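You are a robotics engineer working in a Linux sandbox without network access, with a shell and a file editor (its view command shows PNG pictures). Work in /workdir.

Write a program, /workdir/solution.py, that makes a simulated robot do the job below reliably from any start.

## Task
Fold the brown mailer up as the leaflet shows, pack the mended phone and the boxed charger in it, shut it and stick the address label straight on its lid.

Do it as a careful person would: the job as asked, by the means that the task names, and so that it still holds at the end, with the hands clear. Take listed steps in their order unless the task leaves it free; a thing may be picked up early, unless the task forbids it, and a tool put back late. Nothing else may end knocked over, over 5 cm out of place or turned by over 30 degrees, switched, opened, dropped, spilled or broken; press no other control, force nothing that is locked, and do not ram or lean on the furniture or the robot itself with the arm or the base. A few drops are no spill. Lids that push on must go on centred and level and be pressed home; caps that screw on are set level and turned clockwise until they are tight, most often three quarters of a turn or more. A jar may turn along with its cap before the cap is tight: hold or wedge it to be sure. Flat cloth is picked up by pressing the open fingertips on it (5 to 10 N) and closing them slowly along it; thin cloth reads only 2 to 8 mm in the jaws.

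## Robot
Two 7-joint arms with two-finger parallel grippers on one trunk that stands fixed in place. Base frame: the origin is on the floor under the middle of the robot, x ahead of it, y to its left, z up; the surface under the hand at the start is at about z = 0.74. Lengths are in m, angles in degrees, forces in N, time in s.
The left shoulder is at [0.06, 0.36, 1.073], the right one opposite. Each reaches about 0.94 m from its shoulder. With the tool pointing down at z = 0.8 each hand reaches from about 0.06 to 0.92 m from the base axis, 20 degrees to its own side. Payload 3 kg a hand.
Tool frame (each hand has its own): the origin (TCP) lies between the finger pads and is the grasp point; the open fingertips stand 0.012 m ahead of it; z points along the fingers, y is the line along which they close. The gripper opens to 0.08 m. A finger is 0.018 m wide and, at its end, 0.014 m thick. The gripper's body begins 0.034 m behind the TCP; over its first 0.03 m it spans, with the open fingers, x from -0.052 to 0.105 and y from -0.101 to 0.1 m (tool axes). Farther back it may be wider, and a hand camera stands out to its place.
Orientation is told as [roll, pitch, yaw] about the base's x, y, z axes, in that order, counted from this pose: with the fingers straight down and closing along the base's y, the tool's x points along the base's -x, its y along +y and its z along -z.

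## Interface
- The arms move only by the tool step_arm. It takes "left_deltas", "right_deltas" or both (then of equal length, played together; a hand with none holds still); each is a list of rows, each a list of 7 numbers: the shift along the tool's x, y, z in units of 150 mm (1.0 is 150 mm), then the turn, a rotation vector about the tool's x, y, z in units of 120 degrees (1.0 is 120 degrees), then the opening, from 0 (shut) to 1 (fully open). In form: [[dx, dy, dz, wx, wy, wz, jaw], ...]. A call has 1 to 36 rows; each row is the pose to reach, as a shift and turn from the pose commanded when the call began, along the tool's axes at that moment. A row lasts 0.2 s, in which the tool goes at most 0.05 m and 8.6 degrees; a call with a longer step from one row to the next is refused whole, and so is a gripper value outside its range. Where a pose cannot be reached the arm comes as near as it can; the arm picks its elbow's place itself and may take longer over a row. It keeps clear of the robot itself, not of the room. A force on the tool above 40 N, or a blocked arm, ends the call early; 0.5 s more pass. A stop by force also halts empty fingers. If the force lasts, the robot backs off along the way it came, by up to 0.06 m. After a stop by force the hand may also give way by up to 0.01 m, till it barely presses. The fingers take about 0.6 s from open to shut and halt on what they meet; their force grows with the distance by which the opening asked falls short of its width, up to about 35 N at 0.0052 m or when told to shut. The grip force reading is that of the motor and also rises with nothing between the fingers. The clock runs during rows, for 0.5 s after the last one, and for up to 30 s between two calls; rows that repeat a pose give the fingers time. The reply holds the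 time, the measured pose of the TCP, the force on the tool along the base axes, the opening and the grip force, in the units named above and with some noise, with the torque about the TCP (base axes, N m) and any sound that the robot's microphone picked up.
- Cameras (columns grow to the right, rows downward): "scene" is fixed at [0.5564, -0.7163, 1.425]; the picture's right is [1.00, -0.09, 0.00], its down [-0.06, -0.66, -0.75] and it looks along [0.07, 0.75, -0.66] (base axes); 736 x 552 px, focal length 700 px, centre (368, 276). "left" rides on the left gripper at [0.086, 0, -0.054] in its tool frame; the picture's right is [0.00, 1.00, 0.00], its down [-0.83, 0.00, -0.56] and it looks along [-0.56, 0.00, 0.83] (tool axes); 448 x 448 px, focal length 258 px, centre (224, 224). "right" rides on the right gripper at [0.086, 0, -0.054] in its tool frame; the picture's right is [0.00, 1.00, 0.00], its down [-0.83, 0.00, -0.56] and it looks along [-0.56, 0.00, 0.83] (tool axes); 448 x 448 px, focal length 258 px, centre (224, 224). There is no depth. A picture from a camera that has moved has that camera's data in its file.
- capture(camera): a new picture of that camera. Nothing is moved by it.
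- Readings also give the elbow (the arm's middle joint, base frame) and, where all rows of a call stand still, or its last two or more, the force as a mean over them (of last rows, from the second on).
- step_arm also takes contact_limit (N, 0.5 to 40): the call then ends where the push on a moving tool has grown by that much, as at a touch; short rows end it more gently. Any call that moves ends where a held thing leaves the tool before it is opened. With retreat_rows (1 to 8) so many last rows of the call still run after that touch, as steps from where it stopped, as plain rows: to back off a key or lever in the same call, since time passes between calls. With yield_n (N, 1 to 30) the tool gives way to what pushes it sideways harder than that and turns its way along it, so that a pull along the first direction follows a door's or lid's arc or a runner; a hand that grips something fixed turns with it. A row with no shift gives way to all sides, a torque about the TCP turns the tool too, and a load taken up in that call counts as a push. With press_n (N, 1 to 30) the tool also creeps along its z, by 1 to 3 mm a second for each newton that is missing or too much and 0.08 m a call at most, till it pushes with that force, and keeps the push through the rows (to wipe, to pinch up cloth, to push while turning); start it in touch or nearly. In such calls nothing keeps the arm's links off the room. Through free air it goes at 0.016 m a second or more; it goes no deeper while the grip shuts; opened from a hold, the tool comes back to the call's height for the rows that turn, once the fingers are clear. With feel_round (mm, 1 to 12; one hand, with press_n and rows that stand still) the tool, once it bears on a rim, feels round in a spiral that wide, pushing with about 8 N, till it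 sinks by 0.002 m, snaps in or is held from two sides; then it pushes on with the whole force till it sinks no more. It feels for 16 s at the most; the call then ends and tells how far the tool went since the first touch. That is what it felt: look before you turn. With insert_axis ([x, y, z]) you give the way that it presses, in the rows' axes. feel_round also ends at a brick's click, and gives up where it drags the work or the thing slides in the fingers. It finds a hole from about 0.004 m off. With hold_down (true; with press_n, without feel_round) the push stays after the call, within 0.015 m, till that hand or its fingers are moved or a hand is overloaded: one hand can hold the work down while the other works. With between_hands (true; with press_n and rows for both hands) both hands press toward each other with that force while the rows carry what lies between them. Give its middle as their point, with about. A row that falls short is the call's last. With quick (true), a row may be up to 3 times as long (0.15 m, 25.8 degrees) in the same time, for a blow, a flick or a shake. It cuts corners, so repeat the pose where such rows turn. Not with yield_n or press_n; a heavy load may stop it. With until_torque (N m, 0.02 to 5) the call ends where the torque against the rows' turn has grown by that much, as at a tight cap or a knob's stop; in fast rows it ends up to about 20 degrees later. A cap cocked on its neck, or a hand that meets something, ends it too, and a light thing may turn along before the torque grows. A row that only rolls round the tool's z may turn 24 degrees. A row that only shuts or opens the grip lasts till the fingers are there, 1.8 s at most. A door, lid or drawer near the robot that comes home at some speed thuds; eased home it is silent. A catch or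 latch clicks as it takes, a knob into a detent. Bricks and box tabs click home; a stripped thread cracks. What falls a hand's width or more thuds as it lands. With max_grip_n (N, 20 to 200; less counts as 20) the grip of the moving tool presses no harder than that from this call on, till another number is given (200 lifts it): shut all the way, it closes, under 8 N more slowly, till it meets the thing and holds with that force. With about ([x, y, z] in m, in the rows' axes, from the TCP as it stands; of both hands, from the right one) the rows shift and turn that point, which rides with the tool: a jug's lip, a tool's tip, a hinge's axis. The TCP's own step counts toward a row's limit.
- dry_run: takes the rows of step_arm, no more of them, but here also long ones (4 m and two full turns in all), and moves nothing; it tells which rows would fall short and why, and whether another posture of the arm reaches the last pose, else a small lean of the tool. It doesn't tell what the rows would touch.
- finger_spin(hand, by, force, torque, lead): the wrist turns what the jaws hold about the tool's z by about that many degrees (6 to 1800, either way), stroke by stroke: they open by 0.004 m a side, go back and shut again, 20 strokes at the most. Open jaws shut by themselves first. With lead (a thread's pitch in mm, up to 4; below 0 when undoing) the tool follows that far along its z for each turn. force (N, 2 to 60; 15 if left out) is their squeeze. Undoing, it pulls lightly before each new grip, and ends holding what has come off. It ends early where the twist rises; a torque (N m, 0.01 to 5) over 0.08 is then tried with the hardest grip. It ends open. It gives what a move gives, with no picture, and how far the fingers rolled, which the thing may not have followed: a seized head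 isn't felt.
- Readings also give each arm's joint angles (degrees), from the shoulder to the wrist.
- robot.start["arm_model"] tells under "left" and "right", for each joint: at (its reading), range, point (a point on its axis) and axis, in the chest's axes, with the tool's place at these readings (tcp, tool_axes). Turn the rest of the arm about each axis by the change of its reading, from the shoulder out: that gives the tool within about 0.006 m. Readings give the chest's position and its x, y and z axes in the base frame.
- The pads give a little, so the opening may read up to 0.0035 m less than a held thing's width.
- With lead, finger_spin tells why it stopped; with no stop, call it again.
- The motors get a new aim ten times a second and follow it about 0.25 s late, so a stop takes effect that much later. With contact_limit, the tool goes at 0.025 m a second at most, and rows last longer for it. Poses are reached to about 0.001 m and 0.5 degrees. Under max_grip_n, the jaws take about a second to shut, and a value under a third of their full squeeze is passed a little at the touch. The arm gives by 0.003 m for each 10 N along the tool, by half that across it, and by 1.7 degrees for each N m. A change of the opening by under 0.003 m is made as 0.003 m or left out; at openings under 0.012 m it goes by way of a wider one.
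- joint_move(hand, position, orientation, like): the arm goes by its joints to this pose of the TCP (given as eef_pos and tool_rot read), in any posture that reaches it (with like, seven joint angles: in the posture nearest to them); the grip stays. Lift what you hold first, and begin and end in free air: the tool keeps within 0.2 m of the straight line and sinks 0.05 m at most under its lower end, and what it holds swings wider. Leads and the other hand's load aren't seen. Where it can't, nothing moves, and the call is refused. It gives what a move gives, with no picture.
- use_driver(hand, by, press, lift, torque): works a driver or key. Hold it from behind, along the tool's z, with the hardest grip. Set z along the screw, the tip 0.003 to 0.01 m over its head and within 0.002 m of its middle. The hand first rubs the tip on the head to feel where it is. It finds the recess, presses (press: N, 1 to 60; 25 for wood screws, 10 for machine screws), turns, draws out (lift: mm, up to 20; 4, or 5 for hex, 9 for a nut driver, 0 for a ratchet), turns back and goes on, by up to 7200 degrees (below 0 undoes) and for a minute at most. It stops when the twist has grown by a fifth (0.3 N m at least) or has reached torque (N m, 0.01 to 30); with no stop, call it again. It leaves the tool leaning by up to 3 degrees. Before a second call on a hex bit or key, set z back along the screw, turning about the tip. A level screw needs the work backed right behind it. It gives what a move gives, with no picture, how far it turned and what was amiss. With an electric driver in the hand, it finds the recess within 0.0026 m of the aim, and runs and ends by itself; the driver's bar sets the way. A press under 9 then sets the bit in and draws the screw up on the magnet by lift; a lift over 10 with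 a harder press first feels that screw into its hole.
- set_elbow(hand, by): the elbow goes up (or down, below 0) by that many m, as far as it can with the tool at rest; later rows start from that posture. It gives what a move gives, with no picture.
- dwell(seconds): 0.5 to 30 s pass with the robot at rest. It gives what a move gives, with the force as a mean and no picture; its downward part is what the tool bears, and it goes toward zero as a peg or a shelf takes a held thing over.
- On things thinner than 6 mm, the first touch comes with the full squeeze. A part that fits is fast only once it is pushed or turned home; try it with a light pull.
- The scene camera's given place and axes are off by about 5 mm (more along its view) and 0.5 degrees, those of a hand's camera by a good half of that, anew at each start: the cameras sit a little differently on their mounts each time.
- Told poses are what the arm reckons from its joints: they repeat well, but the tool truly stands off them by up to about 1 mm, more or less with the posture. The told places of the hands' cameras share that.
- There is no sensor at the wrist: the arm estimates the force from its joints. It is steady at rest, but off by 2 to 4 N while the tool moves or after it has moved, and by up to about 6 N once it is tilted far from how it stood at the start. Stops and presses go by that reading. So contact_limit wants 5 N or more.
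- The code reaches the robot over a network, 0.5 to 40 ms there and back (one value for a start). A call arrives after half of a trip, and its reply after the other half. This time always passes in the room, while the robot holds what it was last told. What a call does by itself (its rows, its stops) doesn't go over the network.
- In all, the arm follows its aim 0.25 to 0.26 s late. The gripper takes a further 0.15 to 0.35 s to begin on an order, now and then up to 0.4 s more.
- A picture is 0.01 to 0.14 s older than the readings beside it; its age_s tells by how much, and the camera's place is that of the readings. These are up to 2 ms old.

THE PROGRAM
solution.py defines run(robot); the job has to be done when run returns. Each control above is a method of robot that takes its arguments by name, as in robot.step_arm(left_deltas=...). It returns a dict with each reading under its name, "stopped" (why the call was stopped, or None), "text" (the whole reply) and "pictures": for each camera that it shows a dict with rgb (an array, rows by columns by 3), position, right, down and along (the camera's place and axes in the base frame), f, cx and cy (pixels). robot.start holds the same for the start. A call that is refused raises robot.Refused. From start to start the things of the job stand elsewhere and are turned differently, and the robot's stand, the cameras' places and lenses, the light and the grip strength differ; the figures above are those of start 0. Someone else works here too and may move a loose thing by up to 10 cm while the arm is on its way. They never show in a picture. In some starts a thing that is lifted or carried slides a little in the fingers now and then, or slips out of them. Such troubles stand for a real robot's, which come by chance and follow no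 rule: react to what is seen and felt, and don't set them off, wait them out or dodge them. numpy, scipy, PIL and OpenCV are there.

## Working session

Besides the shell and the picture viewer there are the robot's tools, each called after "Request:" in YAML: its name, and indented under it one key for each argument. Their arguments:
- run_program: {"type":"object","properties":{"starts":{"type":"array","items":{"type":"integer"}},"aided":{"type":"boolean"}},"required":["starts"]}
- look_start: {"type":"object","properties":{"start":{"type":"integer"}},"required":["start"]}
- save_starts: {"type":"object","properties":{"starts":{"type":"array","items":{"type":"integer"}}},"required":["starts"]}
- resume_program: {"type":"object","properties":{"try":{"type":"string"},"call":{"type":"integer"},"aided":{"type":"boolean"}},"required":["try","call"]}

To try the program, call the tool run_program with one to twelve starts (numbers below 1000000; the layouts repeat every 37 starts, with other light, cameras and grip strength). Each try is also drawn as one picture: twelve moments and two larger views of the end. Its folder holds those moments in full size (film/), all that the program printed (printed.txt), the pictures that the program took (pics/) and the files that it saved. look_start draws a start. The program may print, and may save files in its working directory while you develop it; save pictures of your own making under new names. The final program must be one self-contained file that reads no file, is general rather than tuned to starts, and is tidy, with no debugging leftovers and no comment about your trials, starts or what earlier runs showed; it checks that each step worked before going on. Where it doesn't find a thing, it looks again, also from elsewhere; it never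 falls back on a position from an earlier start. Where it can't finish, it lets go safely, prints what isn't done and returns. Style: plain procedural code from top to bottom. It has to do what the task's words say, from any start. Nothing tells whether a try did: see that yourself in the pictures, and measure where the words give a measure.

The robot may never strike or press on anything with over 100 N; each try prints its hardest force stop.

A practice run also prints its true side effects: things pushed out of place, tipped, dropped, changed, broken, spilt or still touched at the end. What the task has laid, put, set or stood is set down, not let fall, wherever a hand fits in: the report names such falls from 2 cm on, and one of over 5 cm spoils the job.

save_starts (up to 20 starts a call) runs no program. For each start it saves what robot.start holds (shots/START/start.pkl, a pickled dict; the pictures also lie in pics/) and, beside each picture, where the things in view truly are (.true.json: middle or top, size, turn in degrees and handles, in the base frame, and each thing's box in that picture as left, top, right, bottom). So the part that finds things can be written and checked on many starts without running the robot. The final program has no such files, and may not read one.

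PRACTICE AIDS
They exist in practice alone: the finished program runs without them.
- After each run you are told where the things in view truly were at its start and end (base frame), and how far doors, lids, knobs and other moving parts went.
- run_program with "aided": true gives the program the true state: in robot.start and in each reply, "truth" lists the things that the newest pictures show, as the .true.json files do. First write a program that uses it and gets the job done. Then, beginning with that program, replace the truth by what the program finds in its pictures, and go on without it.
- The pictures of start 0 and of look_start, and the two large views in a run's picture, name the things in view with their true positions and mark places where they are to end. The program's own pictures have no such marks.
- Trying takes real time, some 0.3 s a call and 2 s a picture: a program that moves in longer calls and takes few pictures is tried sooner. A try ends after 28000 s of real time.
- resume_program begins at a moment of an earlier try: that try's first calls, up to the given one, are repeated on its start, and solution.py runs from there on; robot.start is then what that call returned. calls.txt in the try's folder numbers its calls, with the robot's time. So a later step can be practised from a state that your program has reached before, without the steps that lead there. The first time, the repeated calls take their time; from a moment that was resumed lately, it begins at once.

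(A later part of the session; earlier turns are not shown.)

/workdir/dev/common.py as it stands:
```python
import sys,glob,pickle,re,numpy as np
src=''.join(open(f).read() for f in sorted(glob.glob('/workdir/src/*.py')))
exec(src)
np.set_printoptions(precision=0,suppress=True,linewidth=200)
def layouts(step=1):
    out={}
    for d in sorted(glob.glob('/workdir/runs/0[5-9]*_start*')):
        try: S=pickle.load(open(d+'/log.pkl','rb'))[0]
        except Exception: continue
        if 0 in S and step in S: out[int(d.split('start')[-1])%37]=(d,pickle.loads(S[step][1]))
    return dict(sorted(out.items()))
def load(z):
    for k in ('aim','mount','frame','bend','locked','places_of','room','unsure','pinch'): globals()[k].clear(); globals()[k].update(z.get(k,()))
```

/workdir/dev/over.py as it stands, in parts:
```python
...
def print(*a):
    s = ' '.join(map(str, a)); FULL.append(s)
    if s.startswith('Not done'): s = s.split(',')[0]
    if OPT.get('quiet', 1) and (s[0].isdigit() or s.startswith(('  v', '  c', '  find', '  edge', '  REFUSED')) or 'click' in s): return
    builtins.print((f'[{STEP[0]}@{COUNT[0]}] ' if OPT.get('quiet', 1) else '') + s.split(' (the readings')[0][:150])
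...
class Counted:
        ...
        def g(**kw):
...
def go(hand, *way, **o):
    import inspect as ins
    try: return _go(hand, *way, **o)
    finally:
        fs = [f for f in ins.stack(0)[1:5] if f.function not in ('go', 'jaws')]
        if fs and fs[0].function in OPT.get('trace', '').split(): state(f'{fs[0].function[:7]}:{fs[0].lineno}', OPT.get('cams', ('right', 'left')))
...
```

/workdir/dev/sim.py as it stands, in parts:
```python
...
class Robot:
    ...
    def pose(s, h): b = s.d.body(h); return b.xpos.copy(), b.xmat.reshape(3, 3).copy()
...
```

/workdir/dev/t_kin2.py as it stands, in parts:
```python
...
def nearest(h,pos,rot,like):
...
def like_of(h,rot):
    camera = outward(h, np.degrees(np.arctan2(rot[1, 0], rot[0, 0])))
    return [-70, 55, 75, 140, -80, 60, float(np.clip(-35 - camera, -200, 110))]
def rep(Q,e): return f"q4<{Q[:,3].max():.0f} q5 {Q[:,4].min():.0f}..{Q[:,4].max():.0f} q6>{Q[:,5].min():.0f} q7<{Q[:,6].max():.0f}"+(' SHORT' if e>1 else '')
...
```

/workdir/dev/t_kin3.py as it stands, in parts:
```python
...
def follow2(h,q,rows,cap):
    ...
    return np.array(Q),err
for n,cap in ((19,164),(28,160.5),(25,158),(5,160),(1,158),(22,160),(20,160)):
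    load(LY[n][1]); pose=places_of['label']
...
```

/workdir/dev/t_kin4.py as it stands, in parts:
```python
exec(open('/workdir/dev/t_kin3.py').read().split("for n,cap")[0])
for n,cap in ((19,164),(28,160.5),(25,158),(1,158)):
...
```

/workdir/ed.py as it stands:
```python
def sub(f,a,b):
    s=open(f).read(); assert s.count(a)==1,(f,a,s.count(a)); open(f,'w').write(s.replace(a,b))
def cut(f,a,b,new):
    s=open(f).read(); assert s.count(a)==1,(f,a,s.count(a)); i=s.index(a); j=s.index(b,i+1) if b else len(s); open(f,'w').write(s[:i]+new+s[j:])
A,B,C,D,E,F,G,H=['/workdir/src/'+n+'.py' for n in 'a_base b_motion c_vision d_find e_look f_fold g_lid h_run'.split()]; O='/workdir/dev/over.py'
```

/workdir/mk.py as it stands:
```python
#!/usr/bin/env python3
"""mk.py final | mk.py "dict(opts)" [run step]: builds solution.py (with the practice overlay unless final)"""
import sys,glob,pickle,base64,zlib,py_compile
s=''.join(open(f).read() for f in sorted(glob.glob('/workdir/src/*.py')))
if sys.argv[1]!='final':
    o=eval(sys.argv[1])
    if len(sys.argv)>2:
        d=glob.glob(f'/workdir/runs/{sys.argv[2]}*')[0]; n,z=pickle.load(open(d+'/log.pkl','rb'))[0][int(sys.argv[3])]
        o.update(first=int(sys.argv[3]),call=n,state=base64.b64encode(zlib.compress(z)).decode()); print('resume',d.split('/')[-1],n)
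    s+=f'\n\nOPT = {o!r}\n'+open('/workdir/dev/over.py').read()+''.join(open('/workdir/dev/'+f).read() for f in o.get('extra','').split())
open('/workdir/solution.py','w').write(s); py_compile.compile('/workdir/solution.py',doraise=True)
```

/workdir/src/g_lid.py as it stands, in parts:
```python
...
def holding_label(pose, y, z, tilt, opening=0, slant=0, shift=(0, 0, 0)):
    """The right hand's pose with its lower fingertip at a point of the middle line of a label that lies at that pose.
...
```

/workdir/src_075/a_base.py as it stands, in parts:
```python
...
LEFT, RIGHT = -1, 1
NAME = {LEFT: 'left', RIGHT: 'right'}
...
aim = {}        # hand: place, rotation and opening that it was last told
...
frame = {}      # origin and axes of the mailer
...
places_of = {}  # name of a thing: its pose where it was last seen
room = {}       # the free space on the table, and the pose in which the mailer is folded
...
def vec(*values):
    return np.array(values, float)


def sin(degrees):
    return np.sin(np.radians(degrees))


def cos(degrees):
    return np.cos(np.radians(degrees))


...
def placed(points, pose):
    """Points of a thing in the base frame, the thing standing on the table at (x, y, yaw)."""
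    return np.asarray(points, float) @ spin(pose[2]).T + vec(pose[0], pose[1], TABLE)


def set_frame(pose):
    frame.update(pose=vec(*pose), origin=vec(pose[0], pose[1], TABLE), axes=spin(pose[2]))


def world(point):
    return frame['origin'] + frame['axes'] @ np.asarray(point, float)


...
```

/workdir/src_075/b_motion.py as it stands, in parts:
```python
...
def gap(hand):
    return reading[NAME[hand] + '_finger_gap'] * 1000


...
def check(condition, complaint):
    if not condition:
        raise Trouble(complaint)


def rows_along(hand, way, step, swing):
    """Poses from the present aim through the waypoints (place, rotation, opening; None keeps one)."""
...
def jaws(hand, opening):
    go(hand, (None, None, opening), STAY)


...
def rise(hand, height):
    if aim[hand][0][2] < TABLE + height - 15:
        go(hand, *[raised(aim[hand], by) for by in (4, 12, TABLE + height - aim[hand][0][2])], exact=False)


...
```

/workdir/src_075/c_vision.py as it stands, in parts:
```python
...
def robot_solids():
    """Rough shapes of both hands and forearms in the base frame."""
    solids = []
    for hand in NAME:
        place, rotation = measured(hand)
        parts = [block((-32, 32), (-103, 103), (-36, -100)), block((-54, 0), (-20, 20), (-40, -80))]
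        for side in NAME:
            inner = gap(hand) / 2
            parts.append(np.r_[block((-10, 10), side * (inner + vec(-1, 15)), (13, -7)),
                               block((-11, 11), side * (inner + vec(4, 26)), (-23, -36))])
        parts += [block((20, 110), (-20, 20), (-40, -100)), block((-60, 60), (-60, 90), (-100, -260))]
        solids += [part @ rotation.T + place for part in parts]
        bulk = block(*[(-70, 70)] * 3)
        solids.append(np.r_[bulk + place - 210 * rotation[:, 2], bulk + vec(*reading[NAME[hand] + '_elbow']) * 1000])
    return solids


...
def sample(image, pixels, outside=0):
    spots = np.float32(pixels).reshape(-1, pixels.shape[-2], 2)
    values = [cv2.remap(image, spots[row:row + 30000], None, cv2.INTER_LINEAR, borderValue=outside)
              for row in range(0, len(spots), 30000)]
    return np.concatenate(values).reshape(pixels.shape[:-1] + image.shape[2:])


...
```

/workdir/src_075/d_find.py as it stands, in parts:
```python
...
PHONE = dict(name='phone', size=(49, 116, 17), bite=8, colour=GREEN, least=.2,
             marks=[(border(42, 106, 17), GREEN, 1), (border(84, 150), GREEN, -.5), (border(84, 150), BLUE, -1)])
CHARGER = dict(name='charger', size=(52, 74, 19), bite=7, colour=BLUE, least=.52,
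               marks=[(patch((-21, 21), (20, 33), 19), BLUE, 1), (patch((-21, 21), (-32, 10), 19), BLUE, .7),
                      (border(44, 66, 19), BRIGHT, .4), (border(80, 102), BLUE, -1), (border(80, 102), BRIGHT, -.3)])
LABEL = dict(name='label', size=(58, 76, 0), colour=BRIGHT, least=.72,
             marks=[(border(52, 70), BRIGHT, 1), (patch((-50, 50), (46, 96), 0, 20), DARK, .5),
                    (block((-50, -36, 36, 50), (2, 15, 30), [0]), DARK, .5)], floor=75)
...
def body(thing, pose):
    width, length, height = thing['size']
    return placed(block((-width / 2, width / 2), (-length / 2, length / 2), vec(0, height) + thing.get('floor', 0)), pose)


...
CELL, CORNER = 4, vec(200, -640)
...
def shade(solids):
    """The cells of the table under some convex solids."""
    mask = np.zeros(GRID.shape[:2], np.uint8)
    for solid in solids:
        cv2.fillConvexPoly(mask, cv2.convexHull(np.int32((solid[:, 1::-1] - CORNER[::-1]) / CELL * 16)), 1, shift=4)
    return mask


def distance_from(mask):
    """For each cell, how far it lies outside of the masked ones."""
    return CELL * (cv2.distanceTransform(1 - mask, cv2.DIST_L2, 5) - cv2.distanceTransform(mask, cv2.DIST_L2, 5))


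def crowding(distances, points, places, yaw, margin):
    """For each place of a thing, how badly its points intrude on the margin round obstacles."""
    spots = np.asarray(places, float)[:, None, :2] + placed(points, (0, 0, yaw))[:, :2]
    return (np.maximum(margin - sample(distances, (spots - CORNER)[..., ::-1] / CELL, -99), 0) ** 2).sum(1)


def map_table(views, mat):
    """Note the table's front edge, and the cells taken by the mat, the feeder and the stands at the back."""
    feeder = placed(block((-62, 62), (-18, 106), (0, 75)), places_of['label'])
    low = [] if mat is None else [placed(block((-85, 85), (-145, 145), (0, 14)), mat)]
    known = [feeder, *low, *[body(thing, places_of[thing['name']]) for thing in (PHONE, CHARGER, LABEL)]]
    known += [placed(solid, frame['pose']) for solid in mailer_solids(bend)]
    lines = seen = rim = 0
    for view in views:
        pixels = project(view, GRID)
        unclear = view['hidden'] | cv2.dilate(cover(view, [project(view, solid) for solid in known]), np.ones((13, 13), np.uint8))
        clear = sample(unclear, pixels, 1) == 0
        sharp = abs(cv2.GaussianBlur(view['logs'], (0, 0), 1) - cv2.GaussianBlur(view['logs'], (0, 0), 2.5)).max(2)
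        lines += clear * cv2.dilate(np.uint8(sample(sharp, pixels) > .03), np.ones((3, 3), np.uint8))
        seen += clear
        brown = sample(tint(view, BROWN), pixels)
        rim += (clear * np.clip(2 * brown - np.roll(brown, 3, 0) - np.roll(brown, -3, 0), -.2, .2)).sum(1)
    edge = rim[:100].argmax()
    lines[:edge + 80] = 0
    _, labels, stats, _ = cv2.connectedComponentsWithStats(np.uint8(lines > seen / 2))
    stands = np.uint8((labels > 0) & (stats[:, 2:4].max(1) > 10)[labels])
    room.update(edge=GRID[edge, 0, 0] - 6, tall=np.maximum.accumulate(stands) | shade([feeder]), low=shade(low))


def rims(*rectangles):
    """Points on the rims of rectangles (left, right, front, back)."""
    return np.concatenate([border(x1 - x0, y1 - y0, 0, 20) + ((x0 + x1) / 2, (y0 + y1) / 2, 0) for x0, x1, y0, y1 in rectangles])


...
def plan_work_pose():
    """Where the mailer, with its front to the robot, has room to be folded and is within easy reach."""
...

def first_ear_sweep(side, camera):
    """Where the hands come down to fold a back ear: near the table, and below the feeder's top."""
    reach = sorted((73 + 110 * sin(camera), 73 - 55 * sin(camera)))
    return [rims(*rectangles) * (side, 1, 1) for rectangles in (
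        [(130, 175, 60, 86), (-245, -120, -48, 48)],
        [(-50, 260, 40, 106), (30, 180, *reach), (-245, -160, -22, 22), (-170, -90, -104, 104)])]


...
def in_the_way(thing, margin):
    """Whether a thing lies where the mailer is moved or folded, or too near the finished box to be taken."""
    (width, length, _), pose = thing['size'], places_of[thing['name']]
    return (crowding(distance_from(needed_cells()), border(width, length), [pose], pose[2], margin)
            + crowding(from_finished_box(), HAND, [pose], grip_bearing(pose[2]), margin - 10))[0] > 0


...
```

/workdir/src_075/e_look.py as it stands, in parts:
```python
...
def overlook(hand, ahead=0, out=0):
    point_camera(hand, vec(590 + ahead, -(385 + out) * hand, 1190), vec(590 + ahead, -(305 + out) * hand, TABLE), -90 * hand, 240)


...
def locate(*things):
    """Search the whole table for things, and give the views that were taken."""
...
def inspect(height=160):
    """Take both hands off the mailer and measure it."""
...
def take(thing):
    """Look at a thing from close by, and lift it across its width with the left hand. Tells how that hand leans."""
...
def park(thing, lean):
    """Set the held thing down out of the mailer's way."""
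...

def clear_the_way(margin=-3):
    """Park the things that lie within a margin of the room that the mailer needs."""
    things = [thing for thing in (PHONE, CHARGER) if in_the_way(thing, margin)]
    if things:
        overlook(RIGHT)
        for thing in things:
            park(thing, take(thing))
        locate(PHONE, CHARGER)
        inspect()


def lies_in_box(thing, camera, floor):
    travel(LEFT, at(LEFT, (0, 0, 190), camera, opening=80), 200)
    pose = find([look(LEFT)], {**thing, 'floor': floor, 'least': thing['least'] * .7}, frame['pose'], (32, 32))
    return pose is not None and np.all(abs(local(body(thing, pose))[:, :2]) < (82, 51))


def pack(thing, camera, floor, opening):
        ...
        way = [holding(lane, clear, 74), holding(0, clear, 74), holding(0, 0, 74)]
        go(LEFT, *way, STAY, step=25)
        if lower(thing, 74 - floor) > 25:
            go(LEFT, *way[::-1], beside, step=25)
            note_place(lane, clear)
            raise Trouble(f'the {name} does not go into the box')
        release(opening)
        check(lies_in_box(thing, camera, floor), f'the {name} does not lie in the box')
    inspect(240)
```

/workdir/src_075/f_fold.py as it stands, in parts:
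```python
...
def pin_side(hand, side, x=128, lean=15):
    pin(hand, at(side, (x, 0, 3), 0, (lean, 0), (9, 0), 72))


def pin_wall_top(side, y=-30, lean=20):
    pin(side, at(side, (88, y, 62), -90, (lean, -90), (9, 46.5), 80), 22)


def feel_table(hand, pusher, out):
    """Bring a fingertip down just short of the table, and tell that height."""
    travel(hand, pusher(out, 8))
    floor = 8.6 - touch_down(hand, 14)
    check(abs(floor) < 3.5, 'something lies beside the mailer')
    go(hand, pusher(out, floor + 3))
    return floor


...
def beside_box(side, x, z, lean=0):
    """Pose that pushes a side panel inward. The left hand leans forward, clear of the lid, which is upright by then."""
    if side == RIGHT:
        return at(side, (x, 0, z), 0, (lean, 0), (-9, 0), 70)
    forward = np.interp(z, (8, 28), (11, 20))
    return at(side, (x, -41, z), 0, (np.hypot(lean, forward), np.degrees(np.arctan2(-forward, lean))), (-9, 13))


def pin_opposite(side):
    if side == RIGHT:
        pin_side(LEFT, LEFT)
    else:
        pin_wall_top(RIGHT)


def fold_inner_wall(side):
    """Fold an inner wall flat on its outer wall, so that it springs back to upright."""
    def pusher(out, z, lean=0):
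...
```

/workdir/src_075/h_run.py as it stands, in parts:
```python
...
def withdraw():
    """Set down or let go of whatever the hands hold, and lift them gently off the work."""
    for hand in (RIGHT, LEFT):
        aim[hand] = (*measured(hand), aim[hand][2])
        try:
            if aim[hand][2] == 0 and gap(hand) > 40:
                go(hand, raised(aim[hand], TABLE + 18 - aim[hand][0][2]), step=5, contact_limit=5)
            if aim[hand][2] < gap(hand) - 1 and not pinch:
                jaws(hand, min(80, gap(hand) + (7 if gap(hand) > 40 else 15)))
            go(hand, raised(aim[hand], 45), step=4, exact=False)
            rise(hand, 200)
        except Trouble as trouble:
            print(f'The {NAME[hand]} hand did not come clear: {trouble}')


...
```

```bash
cd /workdir && cat > /tmp/p2.py <<'EOF'
from ed import *
sub(E,'''    for hand in NAME:
        rise(hand, height)
''','''    for hand in sorted(NAME, key=lambda hand: -aim[hand][0][2]):
        rise(hand, height)
        if np.linalg.norm((aim[LEFT][0] - aim[RIGHT][0])[:2]) < 200:
            go(hand, (aim[hand][0] - (0, 70 * hand, 0), None, None), exact=False)
''')
cut(E,'def clear_the_way','def lies_in_box','''def look_round():
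    """Find the phone, the charger and the mailer anew."""
    locate(PHONE, CHARGER)
    inspect()
    room['astray'] = False


def clear_the_way(margin=-3):
    """Park the things that lie within a margin of the room that the mailer needs."""
    things = [thing for thing in (PHONE, CHARGER) if in_the_way(thing, margin)]
    if things:
        room['astray'] = True
        overlook(RIGHT)
        for thing in things:
            park(thing, take(thing))
        look_round()


''')
sub(F,'''    check(abs(floor) < 3.5, 'something lies beside the mailer')
''','''    room['astray'] = abs(floor) > 3.5
    check(not room['astray'], 'something lies beside the mailer')
''')
sub(H,'''                inspect(240)
''','''                inspect(240)
            if room.get('astray'):
                look_round()
                clear_the_way(10)
''')
sub(H,'''            if aim[hand][2] < gap(hand) - 1 and not pinch:
                jaws(hand, min(80, gap(hand) + (7 if gap(hand) > 40 else 15)))
''','''            if (1 < gap(hand) < 40 or aim[hand][2] < gap(hand) - 1) and not pinch:
                jaws(hand, min(80, gap(hand) + (7 if gap(hand) > 40 else 20)))
''')
sub(D,"tall=np.maximum.accumulate(stands) | shade([feeder]), low","tall=np.maximum.accumulate(stands) | shade([feeder, body(LABEL, places_of['label'])]), low")
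sub(D,'''def first_ear_sweep''','''def room_in_front():
    """Whether the right hand has more room beside the front of the mailer than beside its middle."""
    middle, front = (crowding(distance_from(room['tall']), rims(*rectangles), [frame['pose']], frame['pose'][2], 18)[0]
                     for rectangles in ([(264, 344, -20, 20)], [(264, 344, -88, -48), (200, 264, -160, 50)]))
    return front < middle


def first_ear_sweep''')
sub(F,'''    """Pose that pushes a side panel inward. The left hand leans forward, clear of the lid, which is upright by then."""
    if side == RIGHT:
''','''    """Pose that pushes a side panel inward. The hand leans forward where it has to keep clear of the lid or the feeder."""
    if side == RIGHT and not room['forward']:
''')
sub(F,'''        pin_side(LEFT, LEFT)
    else:
        pin_wall_top(RIGHT)


def fold_inner''','''        pin_side(LEFT, LEFT)
        room['forward'] = room_in_front()
    else:
        pin_wall_top(RIGHT)


def fold_inner''')
EOF
PYTHONPATH=. python3 /tmp/p2.py; cat > dev/t_room2.py <<'EOF'
exec(open('/workdir/dev/common.py').read())
LY=pickle.load(open('/workdir/dev/ly.pkl','rb'))
def clear(dist,rects,pose):
    return sample(dist,((placed(rims(*rects),pose)[:,:2]-CORNER)[None,:,::-1]/CELL),-99).min()
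for n,(d,z) in LY.items():
    load(z); old=room['goal']; room['tall']=room['tall']|shade([body(LABEL,places_of['label'])]); T=distance_from(room['tall']); g=plan_work_pose(); set_frame(g)
    P=[vec(*world((0,y,0))[:2],g[2]) for y in (0,15,30)]
    a=vec(*[clear(T,[(264,344,-20,20)],p) for p in P]); b=vec(*[clear(T,[(264,344,-88,-48),(200,264,-160,50)],p) for p in P])
    ch=[]
    for p in P: set_frame(p); ch.append(int(room_in_front()))
    if a.min()<20 or abs(old-g).max()>6: print(n,old,g,a,b,ch)
EOF
python3 dev/t_room2.py; cat > dev/t_kin5.py <<'EOF'
exec(open('/workdir/dev/t_kin3.py').read().split("for n,cap")[0])
for n,(d,z) in LY.items():
    load(z); pose=places_of['label']
    distance = np.linalg.norm(pose[:2] - (60, -360))
    if distance>500: continue
    cramped = np.interp(distance, (400, 480), (1, 0))
    slant, clear = cramped * np.interp(pose[1], (-460, -400), (0, 20)), (10 + max(480 - distance, 0), 160)
    tilt=np.interp(distance, (380, 440, 580), (30, 40, 47)); under = min(22, 13 * cos(tilt) / sin(tilt)); wide = min(80, (under + 8) / sin(tilt))
    def f(y,z,o=0): return holding_label(pose, y, z + 9 * sin(slant), tilt, o, slant)
    aim[RIGHT]=f(*clear,wide); q=nearest(RIGHT,*aim[RIGHT][:2],like_of(RIGHT,aim[RIGHT][1])); cap={19:164,28:160.5}.get(n,158)
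    Q,e=follow2(RIGHT,q,rows_along(RIGHT,[f(-46,115-15*cramped,wide),f(-46,75-under,wide),f(-28,76,wide),f(-28,76)],8,3),cap); aim[RIGHT]=f(-28,76); q=Q[-1]
    peeled = tilt - 30 * (1 - cramped), 0, 35 * cramped
    Q2,e2=follow2(RIGHT,q,rows_along(RIGHT,[holding_label(pose, -8 + 8 * cramped, 125 - 15 * cramped, tilt, 0, slant + 10 * cramped),holding_label(pose, 10 + 35 * cramped, 155 - 15 * cramped, *peeled),holding_label(pose, *clear, *peeled)],8,3),cap)
    print(n,pose,f'{distance:.0f} c{cramped:.2f} s{slant:.0f} t{tilt:.0f}',rep(Q,e),'|',rep(Q2,e2),Q2[-1])
EOF
python3 dev/t_kin5.py
```

```text
1 [560.  70. -74.] [560.  70. -74.] [19. 33. 48.] [-41. -27. -17.] [0, 0, 0]
5 [495.  20. -90.] [495.  20. -90.] [18. 16. 16.] [34. 26. 23.] [0, 1, 1]
6 [ 595.  -10. -106.] [ 595.   10. -106.] [19.  6. -1.] [49. 46. 44.] [0, 1, 1]
8 [500. -20. -90.] [500. -10. -90.] [88. 73. 58.] [80. 67. 54.] [0, 0, 0]
9 [590.   5. -90.] [590.   5. -90.] [20. 14.  9.] [46. 40. 35.] [0, 1, 1]
10 [490.  85. -90.] [490.  85. -90.] [44. 29. 15.] [53. 45. 37.] [0, 0, 1]
12 [495. -30. -90.] [495. -30. -90.] [32. 23. 15.] [72. 63. 54.] [0, 0, 1]
15 [490.  65. -94.] [490.  65. -94.] [ 17.   0. -16.] [31. 29. 28.] [1, 1, 1]
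17 [495. -20. -90.] [495. -20. -90.] [21.  6. -4.] [51. 48. 49.] [0, 1, 1]
19 [ 490. -120.  -82.] [ 490. -120.  -82.] [18. 32. 47.] [-45. -33. -19.] [0, 0, 0]
22 [590. -35. -86.] [590. -35. -86.] [19. 32. 45.] [-22. -23. -17.] [0, 0, 0]
23 [490.  10. -90.] [490.  10. -90.] [43. 28. 14.] [48. 41. 37.] [0, 0, 1]
24 [595.  15. -90.] [595.  15. -90.] [26. 11.  2.] [45. 40. 35.] [0, 1, 1]
25 [530. 110. -90.] [530. 110. -90.] [18. 22. 25.] [ 2.  6. 10.] [0, 0, 0]
26 [595.  95. -90.] [595.  95. -90.] [19. 15. 15.] [23. 19. 19.] [0, 1, 1]
28 [535.  15. -90.] [535.  15. -90.] [19. 23. 25.] [ 4.  7. 11.] [0, 0, 0]
34 [640.  70. -90.] [640.  70. -90.] [26. 13. -2.] [46. 40. 33.] [0, 1, 1]
1 [ 502. -303.  266.] 445 c0.43 s9 t40 q4<158 q5 -133..-118 q6>31 q7<40 | q4<156 q5 -130..-74 q6>28 q7<38 [-72.  14.  80. 145. -74.  34. -14.]
5 [ 497. -407.  276.] 439 c0.51 s9 t40 q4<158 q5 -153..-124 q6>25 q7<15 | q4<156 q5 -150..-91 q6>23 q7<14 [-90.  17.  81. 146. -91.  25. -22.]
12 [ 524. -486.  306.] 481 c0.00 s0 t42 q4<148 q5 -89..-81 q6>27 q7<-106 | q4<146 q5 -89..-71 q6>28 q7<-98 [-106.   62.   88.  139.  -71.   56.  -98.]
15 [ 542. -293.  267.] 487 c0.00 s0 t42 q4<158 q5 -145..-126 q6>54 q7<9 | q4<154 q5 -143..-83 q6>54 q7<8 [-81.  62.  89. 139. -83.  63. -27.]
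19 [ 385. -476.  263.] 345 c1.00 s0 t30 q4<164 q5 -148..-100 q6>8 q7<5 | q4<164 q5 -147..-91 q6>16 q7<16 [-158.   -3.  147.  146.  -91.   32.   -2.]
20 [ 503. -435.  270.] 449 c0.39 s3 t40 q4<158 q5 -150..-123 q6>30 q7<-3 | q4<155 q5 -147..-91 q6>35 q7<-4 [-99.  38.  87. 146. -91.  42. -30.]
22 [ 497. -460.  301.] 448 c0.39 s0 t40 q4<154 q5 -103..-91 q6>21 q7<-87 | q4<151 q5 -107..-99 q6>22 q7<-69 [-108.   62.   87.  148.  -99.   46.  -69.]
25 [ 446. -301.  256.] 391 c1.00 s20 t32 q4<161 q5 -98..-94 q6>49 q7<32 | q4<159 q5 -93..-78 q6>52 q7<29 [-52.  22.  72. 139. -80.  69.   9.]
26 [ 554. -333.  274.] 495 c0.00 s0 t43 q4<155 q5 -148..-128 q6>46 q7<-8 | q4<151 q5 -145..-83 q6>47 q7<-9 [-85.  63.  88. 138. -83.  60. -40.]
28 [ 436. -396.  258.] 378 c1.00 s20 t30 q4<166 q5 -112..-99 q6>20 q7<38 | q4<162 q5 -106..-70 q6>27 q7<29 [-118.  -10.  120.  144.  -70.   36.   -4.]
```

```bash
cd /workdir && ./mk.py "dict(strict=6,hush=1)"
```

```text
(no output)
```

Request:
run_program:
  starts: [93,99,102,75,79,96,80,89,91,98,108,83]
  aided: true

```text
start 93: the program ran to its end; ended at 1151 s after 629 calls; force stops 0; side effects: none; picture: runs/077_start93/film.png
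truly, at the start (base frame, m): brown mailer middle [0.419, -0.113, 0.741], turned -98.0 degrees; mended phone middle [0.437, 0.142, 0.748], turned -76.0 degrees; brown mailer inside top [0.423, -0.114, 0.743], turned -98.0 degrees; boxed charger middle [0.646, 0.107, 0.749], turned 30.0 degrees; address label middle [0.384, -0.476, 0.815], turned -97.0 degrees; brown mailer right inner wall middle [0.394, -0.296, 0.741], turned to -0.0 degrees (shut 90.0, open 0.0); brown mailer left inner wall middle [0.443, 0.069, 0.741], turned to 0.0 degrees (shut 90.0, open 0.0); brown mailer left wall top middle [0.439, 0.038, 0.741], turned to 0.0 degrees (shut 90.0, open 0.0); brown mailer right wall top middle [0.398, -0.264, 0.741], turned to -0.0 degrees (shut 90.0, open 0.0); brown mailer left outer wall middle [0.435, 0.005, 0.741], turned to -0.0 degrees (shut 90.0, open 0.0); label feeder middle [0.429, -0.482, 0.777], turned -97.0 degrees; brown mailer left back ear middle [0.512, -0.015, 0.741], turned to 0.0 degrees (shut 90.0, open 0.0); brown mailer right outer wall middle [0.402, -0.232, 0.741], turned to -0.0 degrees (shut 90.0, open 0.0); brown mailer right back ear middle [0.482, -0.233, 0.741], turned to 0.0 degrees (shut 90.0, open 0.0); brown mailer right front ear middle [0.325, -0.212, 0.741], turned to -0.0 degrees (shut 90.0, open 0.0); brown mailer left front ear middle [0.355, 0.006, 0.741], turned to -0.0 degrees (shut 90.0, open 0.0)
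truly, at the end (base frame, m): address label middle [0.488, -0.148, 0.799], turned -86.0 degrees; brown mailer right wall top middle [0.497, -0.211, 0.8], turned to 85.9 degrees (shut 90.0, open 0.0); brown mailer left wall top middle [0.483, -0.036, 0.8], turned to 84.1 degrees (shut 90.0, open 0.0); brown mailer right lid wing middle [0.497, -0.2, 0.776], turned to 96.0 degrees (shut 90.0, open 0.0); brown mailer left lid wing middle [0.485, -0.046, 0.776], turned to 96.3 degrees (shut 90.0, open 0.0); brown mailer right outer wall middle [0.497, -0.214, 0.771], turned to 89.5 degrees (shut 90.0, open 0.0); brown mailer left outer wall middle [0.483, -0.033, 0.771], turned to 89.5 degrees (shut 90.0, open 0.0); brown mailer right inner wall middle [0.497, -0.207, 0.772], turned to 93.4 degrees (shut 90.0, open 0.0); brown mailer left inner wall middle [0.483, -0.04, 0.772], turned to 95.2 degrees (shut 90.0, open 0.0); brown mailer lid middle [0.491, -0.123, 0.797], turned to 91.5 degrees (shut 90.0, open 0.0); brown mailer front wall middle [0.438, -0.128, 0.77], turned to 89.3 degrees (shut 90.0, open 0.0); brown mailer tuck flap middle [0.441, -0.127, 0.769], turned to 88.1 degrees (shut 90.0, open 0.0); brown mailer back wall middle [0.541, -0.119, 0.771], turned to 91.2 degrees (shut 90.0, open 0.0); label feeder middle [0.429, -0.482, 0.777], turned -97.0 degrees; display module middle [0.41, 0.27, 0.754], turned 90.0 degrees; keypad middle [0.565, 0.27, 0.756], turned -90.0 degrees
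truly, parts that move: brown mailer right inner wall turns from 90 (shut) to 0 (open) degrees: -0 at the start, -0 to 154.7 on the way, 93.4 at the end; brown mailer left inner wall turns from 90 (shut) to 0 (open) degrees: 0 at the start, 0 to 154.8 on the way, 95.2 at the end; brown mailer left wall top turns from 90 (shut) to 0 (open) degrees: 0 at the start, 0 to 88.5 on the way, 84.1 at the end; brown mailer right wall top turns from 90 (shut) to 0 (open) degrees: -0 at the start, -0 to 89.3 on the way, 85.9 at the end; brown mailer left outer wall turns from 90 (shut) to 0 (open) degrees: -0 at the start, -0.2 to 90.6 on the way, 89.5 at the end; brown mailer left back ear turns from 90 (shut) to 0 (open) degrees: 0 at the start, 0 to 172 on the way, 89.5 at the end; brown mailer right outer wall turns from 90 (shut) to 0 (open) degrees: -0 at the start, -0.3 to 90.6 on the way, 89.5 at the end; brown mailer right back ear turns from 90 (shut) to 0 (open) degrees: 0 at the start, 0 to 172 on the way, 89.5 at the end
[24@629] The mailer is folded, packed, shut and labelled.
[24@629] real 1304 s

start 99: the program ran to its end; ended at 1246 s after 677 calls; force stops 0; side effects: none; picture: runs/077_start99/film.png
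truly, at the start (base frame, m): brown mailer middle [0.455, -0.011, 0.741], turned -70.0 degrees; mended phone middle [0.656, 0.228, 0.748], turned -121.0 degrees; brown mailer inside top [0.458, -0.01, 0.743], turned -70.0 degrees; boxed charger middle [0.521, 0.293, 0.749], turned 55.0 degrees; address label middle [0.446, -0.301, 0.815], turned -103.0 degrees; label feeder middle [0.49, -0.311, 0.777], turned -103.0 degrees; brown mailer right inner wall middle [0.516, -0.184, 0.741], turned to -0.0 degrees (shut 90.0, open 0.0); brown mailer right wall top middle [0.506, -0.155, 0.741], turned to -0.0 degrees (shut 90.0, open 0.0); keypad middle [0.615, 0.42, 0.756], turned -90.0 degrees; brown mailer right outer wall middle [0.495, -0.124, 0.741], turned to -0.0 degrees (shut 90.0, open 0.0); earpiece middle [0.535, 0.42, 0.754], turned -90.0 degrees; brown mailer right front ear middle [0.417, -0.141, 0.741], turned to -0.0 degrees (shut 90.0, open 0.0); brown mailer right back ear middle [0.566, -0.088, 0.741], turned to 0.0 degrees (shut 90.0, open 0.0); brown mailer left lid wing middle [0.571, 0.137, 0.741], turned to 0.0 degrees (shut 90.0, open 0.0); parts rest middle [0.56, 0.465, 0.746], turned -90.0 degrees; display module middle [0.46, 0.42, 0.754], turned 90.0 degrees
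truly, at the end (base frame, m): address label middle [0.535, 0.085, 0.799], turned -91.0 degrees; brown mailer right wall top middle [0.539, 0.02, 0.8], turned to 85.1 degrees (shut 90.0, open 0.0); brown mailer left wall top middle [0.539, 0.195, 0.8], turned to 85.8 degrees (shut 90.0, open 0.0); brown mailer right lid wing middle [0.54, 0.03, 0.776], turned to 95.6 degrees (shut 90.0, open 0.0); brown mailer left lid wing middle [0.54, 0.185, 0.776], turned to 96.1 degrees (shut 90.0, open 0.0); brown mailer right outer wall middle [0.539, 0.017, 0.771], turned to 89.5 degrees (shut 90.0, open 0.0); brown mailer right inner wall middle [0.539, 0.024, 0.772], turned to 94.2 degrees (shut 90.0, open 0.0); brown mailer left outer wall middle [0.539, 0.199, 0.771], turned to 89.5 degrees (shut 90.0, open 0.0); brown mailer left inner wall middle [0.539, 0.192, 0.772], turned to 93.5 degrees (shut 90.0, open 0.0); brown mailer lid middle [0.539, 0.108, 0.797], turned to 91.5 degrees (shut 90.0, open 0.0); brown mailer front wall middle [0.487, 0.107, 0.77], turned to 89.3 degrees (shut 90.0, open 0.0); brown mailer tuck flap middle [0.49, 0.107, 0.769], turned to 88.1 degrees (shut 90.0, open 0.0); brown mailer back wall middle [0.59, 0.108, 0.771], turned to 91.2 degrees (shut 90.0, open 0.0); display module middle [0.46, 0.42, 0.754], turned 90.0 degrees; keypad middle [0.615, 0.42, 0.756], turned -90.0 degrees; parts rest middle [0.56, 0.465, 0.746], turned -90.0 degrees
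truly, parts that move: brown mailer right inner wall turns from 90 (shut) to 0 (open) degrees: -0 at the start, -0 to 154.9 on the way, 94.2 at the end; brown mailer right wall top turns from 90 (shut) to 0 (open) degrees: -0 at the start, -0 to 89.1 on the way, 85.1 at the end; brown mailer right outer wall turns from 90 (shut) to 0 (open) degrees: -0 at the start, -0.3 to 90.9 on the way, 89.5 at the end; brown mailer right front ear turns from 90 (shut) to 0 (open) degrees: -0 at the start, -78.3 to 172 on the way, 89.4 at the end; brown mailer right back ear turns from 90 (shut) to 0 (open) degrees: 0 at the start, 0 to 172 on the way, 89.5 at the end; brown mailer left lid wing turns from 90 (shut) to 0 (open) degrees: 0 at the start, 0 to 172 on the way, 96.1 at the end; brown mailer left back ear turns from 90 (shut) to 0 (open) degrees: 0 at the start, 0 to 172 on the way, 89.5 at the end; brown mailer tuck flap turns from 90 (shut) to 0 (open) degrees: -0 at the start, -4.5 to 125.6 on the way, 88.1 at the end
[19@503] Could not pack the charger: the charger is not in the fingers
[19@515]   NOT FOUND charger [529. 313.  91.] 0.16
[19@518]   NOT FOUND charger [529. 313.  91.] 0.26
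[24@677] The mailer is folded, packed, shut and labelled.
[24@677] real 1398 s

start 102: the program ran to its end; ended at 1358 s after 743 calls; force stops 2, the hardest at 40 N; side effects: none; picture: runs/077_start102/film.png
truly, at the start (base frame, m): brown mailer middle [0.487, -0.043, 0.741], turned 145.0 degrees; mended phone middle [0.451, 0.185, 0.748], turned 45.0 degrees; brown mailer inside top [0.484, -0.046, 0.743], turned 145.0 degrees; boxed charger middle [0.723, 0.081, 0.749], turned -137.0 degrees; address label middle [0.436, -0.397, 0.815], turned -102.0 degrees; label feeder middle [0.48, -0.406, 0.777], turned -102.0 degrees; brown mailer front wall middle [0.533, 0.023, 0.741], turned to 0.0 degrees (shut 90.0, open 0.0); earpiece middle [0.535, 0.32, 0.754], turned -90.0 degrees; keypad middle [0.615, 0.32, 0.756], turned -90.0 degrees; brown mailer right front ear middle [0.443, 0.085, 0.741], turned to -0.0 degrees (shut 90.0, open 0.0); display module middle [0.46, 0.32, 0.754], turned 90.0 degrees; brown mailer left lid wing middle [0.476, -0.231, 0.741], turned to 0.0 degrees (shut 90.0, open 0.0); brown mailer left back ear middle [0.531, -0.171, 0.741], turned to 0.0 degrees (shut 90.0, open 0.0); brown mailer left inner wall middle [0.637, -0.149, 0.741], turned to -0.0 degrees (shut 90.0, open 0.0); brown mailer left front ear middle [0.622, -0.042, 0.741], turned to -0.0 degrees (shut 90.0, open 0.0); parts rest middle [0.56, 0.365, 0.746], turned -90.0 degrees
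truly, at the end (base frame, m): address label middle [0.521, -0.005, 0.799], turned -89.0 degrees; brown mailer right wall top middle [0.525, -0.07, 0.8], turned to 83.6 degrees (shut 90.0, open 0.0); brown mailer left wall top middle [0.522, 0.105, 0.8], turned to 85.7 degrees (shut 90.0, open 0.0); brown mailer right lid wing middle [0.526, -0.06, 0.776], turned to 96.6 degrees (shut 90.0, open 0.0); brown mailer left lid wing middle [0.523, 0.095, 0.776], turned to 96.3 degrees (shut 90.0, open 0.0); brown mailer right outer wall middle [0.525, -0.074, 0.771], turned to 89.6 degrees (shut 90.0, open 0.0); brown mailer right inner wall middle [0.525, -0.067, 0.772], turned to 95.6 degrees (shut 90.0, open 0.0); brown mailer left outer wall middle [0.522, 0.108, 0.771], turned to 89.5 degrees (shut 90.0, open 0.0); brown mailer left inner wall middle [0.522, 0.101, 0.772], turned to 93.6 degrees (shut 90.0, open 0.0); brown mailer lid middle [0.524, 0.017, 0.797], turned to 91.5 degrees (shut 90.0, open 0.0); brown mailer front wall middle [0.471, 0.017, 0.77], turned to 89.3 degrees (shut 90.0, open 0.0); brown mailer tuck flap middle [0.474, 0.017, 0.769], turned to 88.1 degrees (shut 90.0, open 0.0); brown mailer back wall middle [0.574, 0.018, 0.771], turned to 91.2 degrees (shut 90.0, open 0.0); display module middle [0.46, 0.32, 0.754], turned 90.0 degrees; keypad middle [0.615, 0.32, 0.756], turned -90.0 degrees; parts rest middle [0.56, 0.365, 0.746], turned -90.0 degrees
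truly, parts that move: brown mailer front wall turns from 90 (shut) to 0 (open) degrees: 0 at the start, 0 to 163 on the way, 89.3 at the end; brown mailer right front ear turns from 90 (shut) to 0 (open) degrees: -0 at the start, -77.9 to 172 on the way, 89.6 at the end; brown mailer left lid wing turns from 90 (shut) to 0 (open) degrees: 0 at the start, 0 to 172 on the way, 96.3 at the end; brown mailer left back ear turns from 90 (shut) to 0 (open) degrees: 0 at the start, 0 to 172 on the way, 89.4 at the end; brown mailer left inner wall turns from 90 (shut) to 0 (open) degrees: -0 at the start, -0 to 154.7 on the way, 93.6 at the end; brown mailer left front ear turns from 90 (shut) to 0 (open) degrees: -0 at the start, -77.9 to 172 on the way, 89.4 at the end; brown mailer left wall top turns from 90 (shut) to 0 (open) degrees: -0 at the start, -0 to 89.6 on the way, 85.7 at the end; brown mailer left outer wall turns from 90 (shut) to 0 (open) degrees: -0 at the start, -0.2 to 90.5 on the way, 89.5 at the end
[0@12] Could not find the things: the flat mailer is not seen
[0@26] Could not find the things: the flat mailer is not seen
[0@40] Could not find the things: the flat mailer is not seen
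[2@110]   STOP@110 l tcp[122,-0,17] F[1,-4,5] q[-14,42,48,137,-101,27,84]
[2@110]   STOP@110 r tcp[-158,73,12] F[-1,1,1] q[-45,63,61,120,-78,53,9]
[2@113] Could not fold the first back ear: stopped in row 11 (right hand): the force on the tool passed its limit at 40 N
[23@672]   STOP@672 l tcp[-142,-10,292] F[1,2,0] q[-71,47,104,131,-49,68,1]
[23@672]   STOP@672 r tcp[403,-116,94] F[1,-2,2] q[-49,1,46,162,-111,27,31]
[23@675] Could not stick the label on: stopped in row 2 (right hand): the force on the tool passed its limit at 40 N
[23@691]   NOT FOUND label [ 516. -113. -122.] 0.28
[24@743] The mailer is folded, packed, shut and labelled.
[24@743] real 1526 s

start 75: the program ran to its end; ended at 1309 s after 696 calls; force stops 0; side effects: none; picture: runs/077_start75/film.png
truly, at the start (base frame, m): brown mailer middle [0.56, 0.035, 0.741], turned -138.0 degrees; mended phone middle [0.604, 0.222, 0.748], turned -102.0 degrees; brown mailer inside top [0.563, 0.032, 0.743], turned -138.0 degrees; boxed charger middle [0.828, 0.197, 0.749], turned 37.0 degrees; address label middle [0.502, -0.303, 0.815], turned -93.0 degrees; label feeder middle [0.547, -0.306, 0.777], turned -93.0 degrees; brown mailer right lid wing middle [0.591, -0.151, 0.741], turned to 0.0 degrees (shut 90.0, open 0.0); brown mailer right back ear middle [0.53, -0.097, 0.741], turned to 0.0 degrees (shut 90.0, open 0.0); display module middle [0.51, 0.37, 0.754], turned 90.0 degrees; brown mailer right wall top middle [0.446, -0.066, 0.741], turned to -0.0 degrees (shut 90.0, open 0.0); brown mailer right inner wall middle [0.423, -0.087, 0.741], turned to -0.0 degrees (shut 90.0, open 0.0); brown mailer right outer wall middle [0.47, -0.044, 0.741], turned to -0.0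 degrees (shut 90.0, open 0.0); earpiece middle [0.585, 0.37, 0.754], turned -90.0 degrees; brown mailer lid middle [0.666, -0.084, 0.741], turned to -0.0 degrees (shut 90.0, open 0.0); brown mailer left front ear middle [0.59, 0.167, 0.741], turned to -0.0 degrees (shut 90.0, open 0.0); brown mailer back wall middle [0.614, -0.025, 0.741], turned to -0.0 degrees (shut 90.0, open 0.0)
truly, at the end (base frame, m): address label middle [0.588, 0.05, 0.799], turned -72.0 degrees; brown mailer right wall top middle [0.61, -0.011, 0.8], turned to 85.6 degrees (shut 90.0, open 0.0); brown mailer left wall top middle [0.557, 0.156, 0.8], turned to 85.2 degrees (shut 90.0, open 0.0); brown mailer right lid wing middle [0.608, -0.001, 0.776], turned to 96.4 degrees (shut 90.0, open 0.0); brown mailer left lid wing middle [0.561, 0.147, 0.776], turned to 96.2 degrees (shut 90.0, open 0.0); brown mailer right inner wall middle [0.609, -0.007, 0.772], turned to 93.6 degrees (shut 90.0, open 0.0); brown mailer right outer wall middle [0.611, -0.014, 0.771], turned to 89.5 degrees (shut 90.0, open 0.0); brown mailer lid middle [0.584, 0.073, 0.797], turned to 91.5 degrees (shut 90.0, open 0.0); brown mailer left outer wall middle [0.556, 0.16, 0.771], turned to 89.5 degrees (shut 90.0, open 0.0); brown mailer left inner wall middle [0.558, 0.153, 0.772], turned to 94.1 degrees (shut 90.0, open 0.0); brown mailer front wall middle [0.534, 0.057, 0.77], turned to 89.3 degrees (shut 90.0, open 0.0); brown mailer tuck flap middle [0.537, 0.058, 0.769], turned to 88.0 degrees (shut 90.0, open 0.0); brown mailer back wall middle [0.632, 0.088, 0.771], turned to 91.2 degrees (shut 90.0, open 0.0); earpiece middle [0.585, 0.37, 0.754], turned -90.0 degrees; display module middle [0.51,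 0.37, 0.754], turned 90.0 degrees; keypad middle [0.665, 0.37, 0.756], turned -90.0 degrees
truly, parts that move: brown mailer right lid wing turns from 90 (shut) to 0 (open) degrees: 0 at the start, -1.4 to 172 on the way, 96.4 at the end; brown mailer right back ear turns from 90 (shut) to 0 (open) degrees: 0 at the start, 0 to 172 on the way, 90 at the end; brown mailer right wall top turns from 90 (shut) to 0 (open) degrees: -0 at the start, -0 to 89.5 on the way, 85.6 at the end; brown mailer right inner wall turns from 90 (shut) to 0 (open) degrees: -0 at the start, -0 to 154.8 on the way, 93.6 at the end; brown mailer right outer wall turns from 90 (shut) to 0 (open) degrees: -0 at the start, -0.3 to 90.5 on the way, 89.5 at the end; brown mailer lid turns from 90 (shut) to 0 (open) degrees: -0 at the start, -104.5 to 91.5 on the way, 91.5 at the end; brown mailer left front ear turns from 90 (shut) to 0 (open) degrees: -0 at the start, -78.7 to 172 on the way, 89.6 at the end; brown mailer back wall turns from 90 (shut) to 0 (open) degrees: -0 at the start, -0.2 to 92.8 on the way, 91.2 at the end
[1@40] Could not make room: the charger is not in the fingers
[24@696] The mailer is folded, packed, shut and labelled.
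[24@696] real 1452 s

start 79: the program ran to its end; ended at 1301 s after 737 calls; force stops 4, the hardest at 40 N; side effects: none; picture: runs/077_start79/film.png
truly, at the start (base frame, m): brown mailer middle [0.569, -0.129, 0.741], turned -129.0 degrees; mended phone middle [0.561, 0.184, 0.748], turned 136.0 degrees; brown mailer inside top [0.573, -0.132, 0.743], turned -129.0 degrees; boxed charger middle [0.758, 0.176, 0.749], turned -27.0 degrees; address label middle [0.497, -0.406, 0.815], turned -84.0 degrees; brown mailer left front ear middle [0.576, 0.006, 0.741], turned to -0.0 degrees (shut 90.0, open 0.0); brown mailer left inner wall middle [0.684, 0.014, 0.741], turned to -0.0 degrees (shut 90.0, open 0.0); brown mailer left wall top middle [0.665, -0.01, 0.741], turned to -0.0 degrees (shut 90.0, open 0.0); brown mailer left outer wall middle [0.644, -0.036, 0.741], turned to -0.0 degrees (shut 90.0, open 0.0); label feeder middle [0.542, -0.401, 0.777], turned -84.0 degrees; earpiece middle [0.535, 0.32, 0.754], turned -90.0 degrees; keypad middle [0.615, 0.32, 0.756], turned -90.0 degrees; brown mailer right lid wing middle [0.631, -0.308, 0.741], turned to 0.0 degrees (shut 90.0, open 0.0); brown mailer front wall middle [0.507, -0.079, 0.741], turned to 0.0 degrees (shut 90.0, open 0.0); brown mailer right back ear middle [0.562, -0.265, 0.741], turned to 0.0 degrees (shut 90.0, open 0.0); display module middle [0.46, 0.32, 0.754], turned 90.0 degrees
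truly, at the end (base frame, m): address label middle [0.522, -0.006, 0.799], turned -89.0 degrees; brown mailer right wall top middle [0.522, -0.07, 0.8], turned to 86.5 degrees (shut 90.0, open 0.0); brown mailer left wall top middle [0.52, 0.105, 0.8], turned to 87.1 degrees (shut 90.0, open 0.0); brown mailer right lid wing middle [0.523, -0.06, 0.776], turned to 95.7 degrees (shut 90.0, open 0.0); brown mailer left lid wing middle [0.521, 0.095, 0.776], turned to 95.7 degrees (shut 90.0, open 0.0); brown mailer right outer wall middle [0.522, -0.074, 0.771], turned to 89.5 degrees (shut 90.0, open 0.0); brown mailer left outer wall middle [0.52, 0.108, 0.771], turned to 89.5 degrees (shut 90.0, open 0.0); brown mailer right inner wall middle [0.522, -0.067, 0.772], turned to 92.8 degrees (shut 90.0, open 0.0); brown mailer left inner wall middle [0.52, 0.101, 0.772], turned to 92.1 degrees (shut 90.0, open 0.0); brown mailer lid middle [0.521, 0.017, 0.797], turned to 91.5 degrees (shut 90.0, open 0.0); brown mailer front wall middle [0.469, 0.017, 0.77], turned to 89.3 degrees (shut 90.0, open 0.0); brown mailer tuck flap middle [0.472, 0.017, 0.769], turned to 88.1 degrees (shut 90.0, open 0.0); brown mailer back wall middle [0.572, 0.018, 0.771], turned to 91.2 degrees (shut 90.0, open 0.0); display module middle [0.46, 0.32, 0.754], turned 90.0 degrees; keypad middle [0.615, 0.32, 0.756], turned -90.0 degrees; parts rest middle [0.56, 0.365, 0.746], turned -90.0 degrees
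truly, parts that move: brown mailer left front ear turns from 90 (shut) to 0 (open) degrees: -0 at the start, -78.8 to 172 on the way, 89.7 at the end; brown mailer left inner wall turns from 90 (shut) to 0 (open) degrees: -0 at the start, -0.1 to 154.8 on the way, 92.1 at the end; brown mailer left wall top turns from 90 (shut) to 0 (open) degrees: -0 at the start, -0 to 89.9 on the way, 87.1 at the end; brown mailer left outer wall turns from 90 (shut) to 0 (open) degrees: -0 at the start, -0.2 to 90.6 on the way, 89.5 at the end; brown mailer right lid wing turns from 90 (shut) to 0 (open) degrees: 0 at the start, -3.2 to 172 on the way, 95.7 at the end; brown mailer front wall turns from 90 (shut) to 0 (open) degrees: 0 at the start, 0 to 163.2 on the way, 89.3 at the end; brown mailer right back ear turns from 90 (shut) to 0 (open) degrees: 0 at the start, 0 to 172 on the way, 89.5 at the end; brown mailer lid turns from 90 (shut) to 0 (open) degrees: -0 at the start, -103.6 to 91.5 on the way, 91.5 at the end
[5@122]   STOP@122 l tcp[-33,57,17] F[-2,-1,4] q[-38,73,61,118,-78,36,-21]
[5@122]   STOP@122 r tcp[30,-121,13] F[-1,-0,-1] q[-12,46,50,134,-70,36,4]
[5@125] Could not lift the front wall: stopped in row 8 (left hand): the force on the tool passed its limit at 40 N
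[5@149]   STOP@149 l tcp[-34,56,17] F[-1,-1,5] q[-38,73,61,117,-78,36,-21]
[5@149]   STOP@149 r tcp[29,-122,13] F[-1,-1,0] q[-12,46,51,133,-71,37,3]
[5@152] Could not lift the front wall: stopped in row 8 (left hand): the force on the tool passed its limit at 40 N
[5@176]   STOP@176 l tcp[-35,56,17] F[-1,-1,2] q[-38,73,61,117,-78,35,-20]
[5@176]   STOP@176 r tcp[30,-121,13] F[0,-0,-0] q[-14,47,52,133,-71,37,2]
[5@179] Could not lift the front wall: stopped in row 8 (left hand): the force on the tool passed its limit at 40 N
[5@203]   STOP@203 l tcp[-34,57,17] F[-2,-0,4] q[-38,73,61,117,-78,35,-20]
[5@203]   STOP@203 r tcp[31,-121,13] F[-0,-1,-1] q[-14,47,52,133,-72,37,2]
[5@206] Could not lift the front wall: stopped in row 8 (left hand): the force on the tool passed its limit at 40 N
[24@737] The mailer is folded, packed, shut and labelled.
[24@737] real 1446 s

start 96: the program ran to its end; ended at 923 s after 504 calls; force stops 2, the hardest at 40 N; side effects: none; picture: runs/077_start96/film.png
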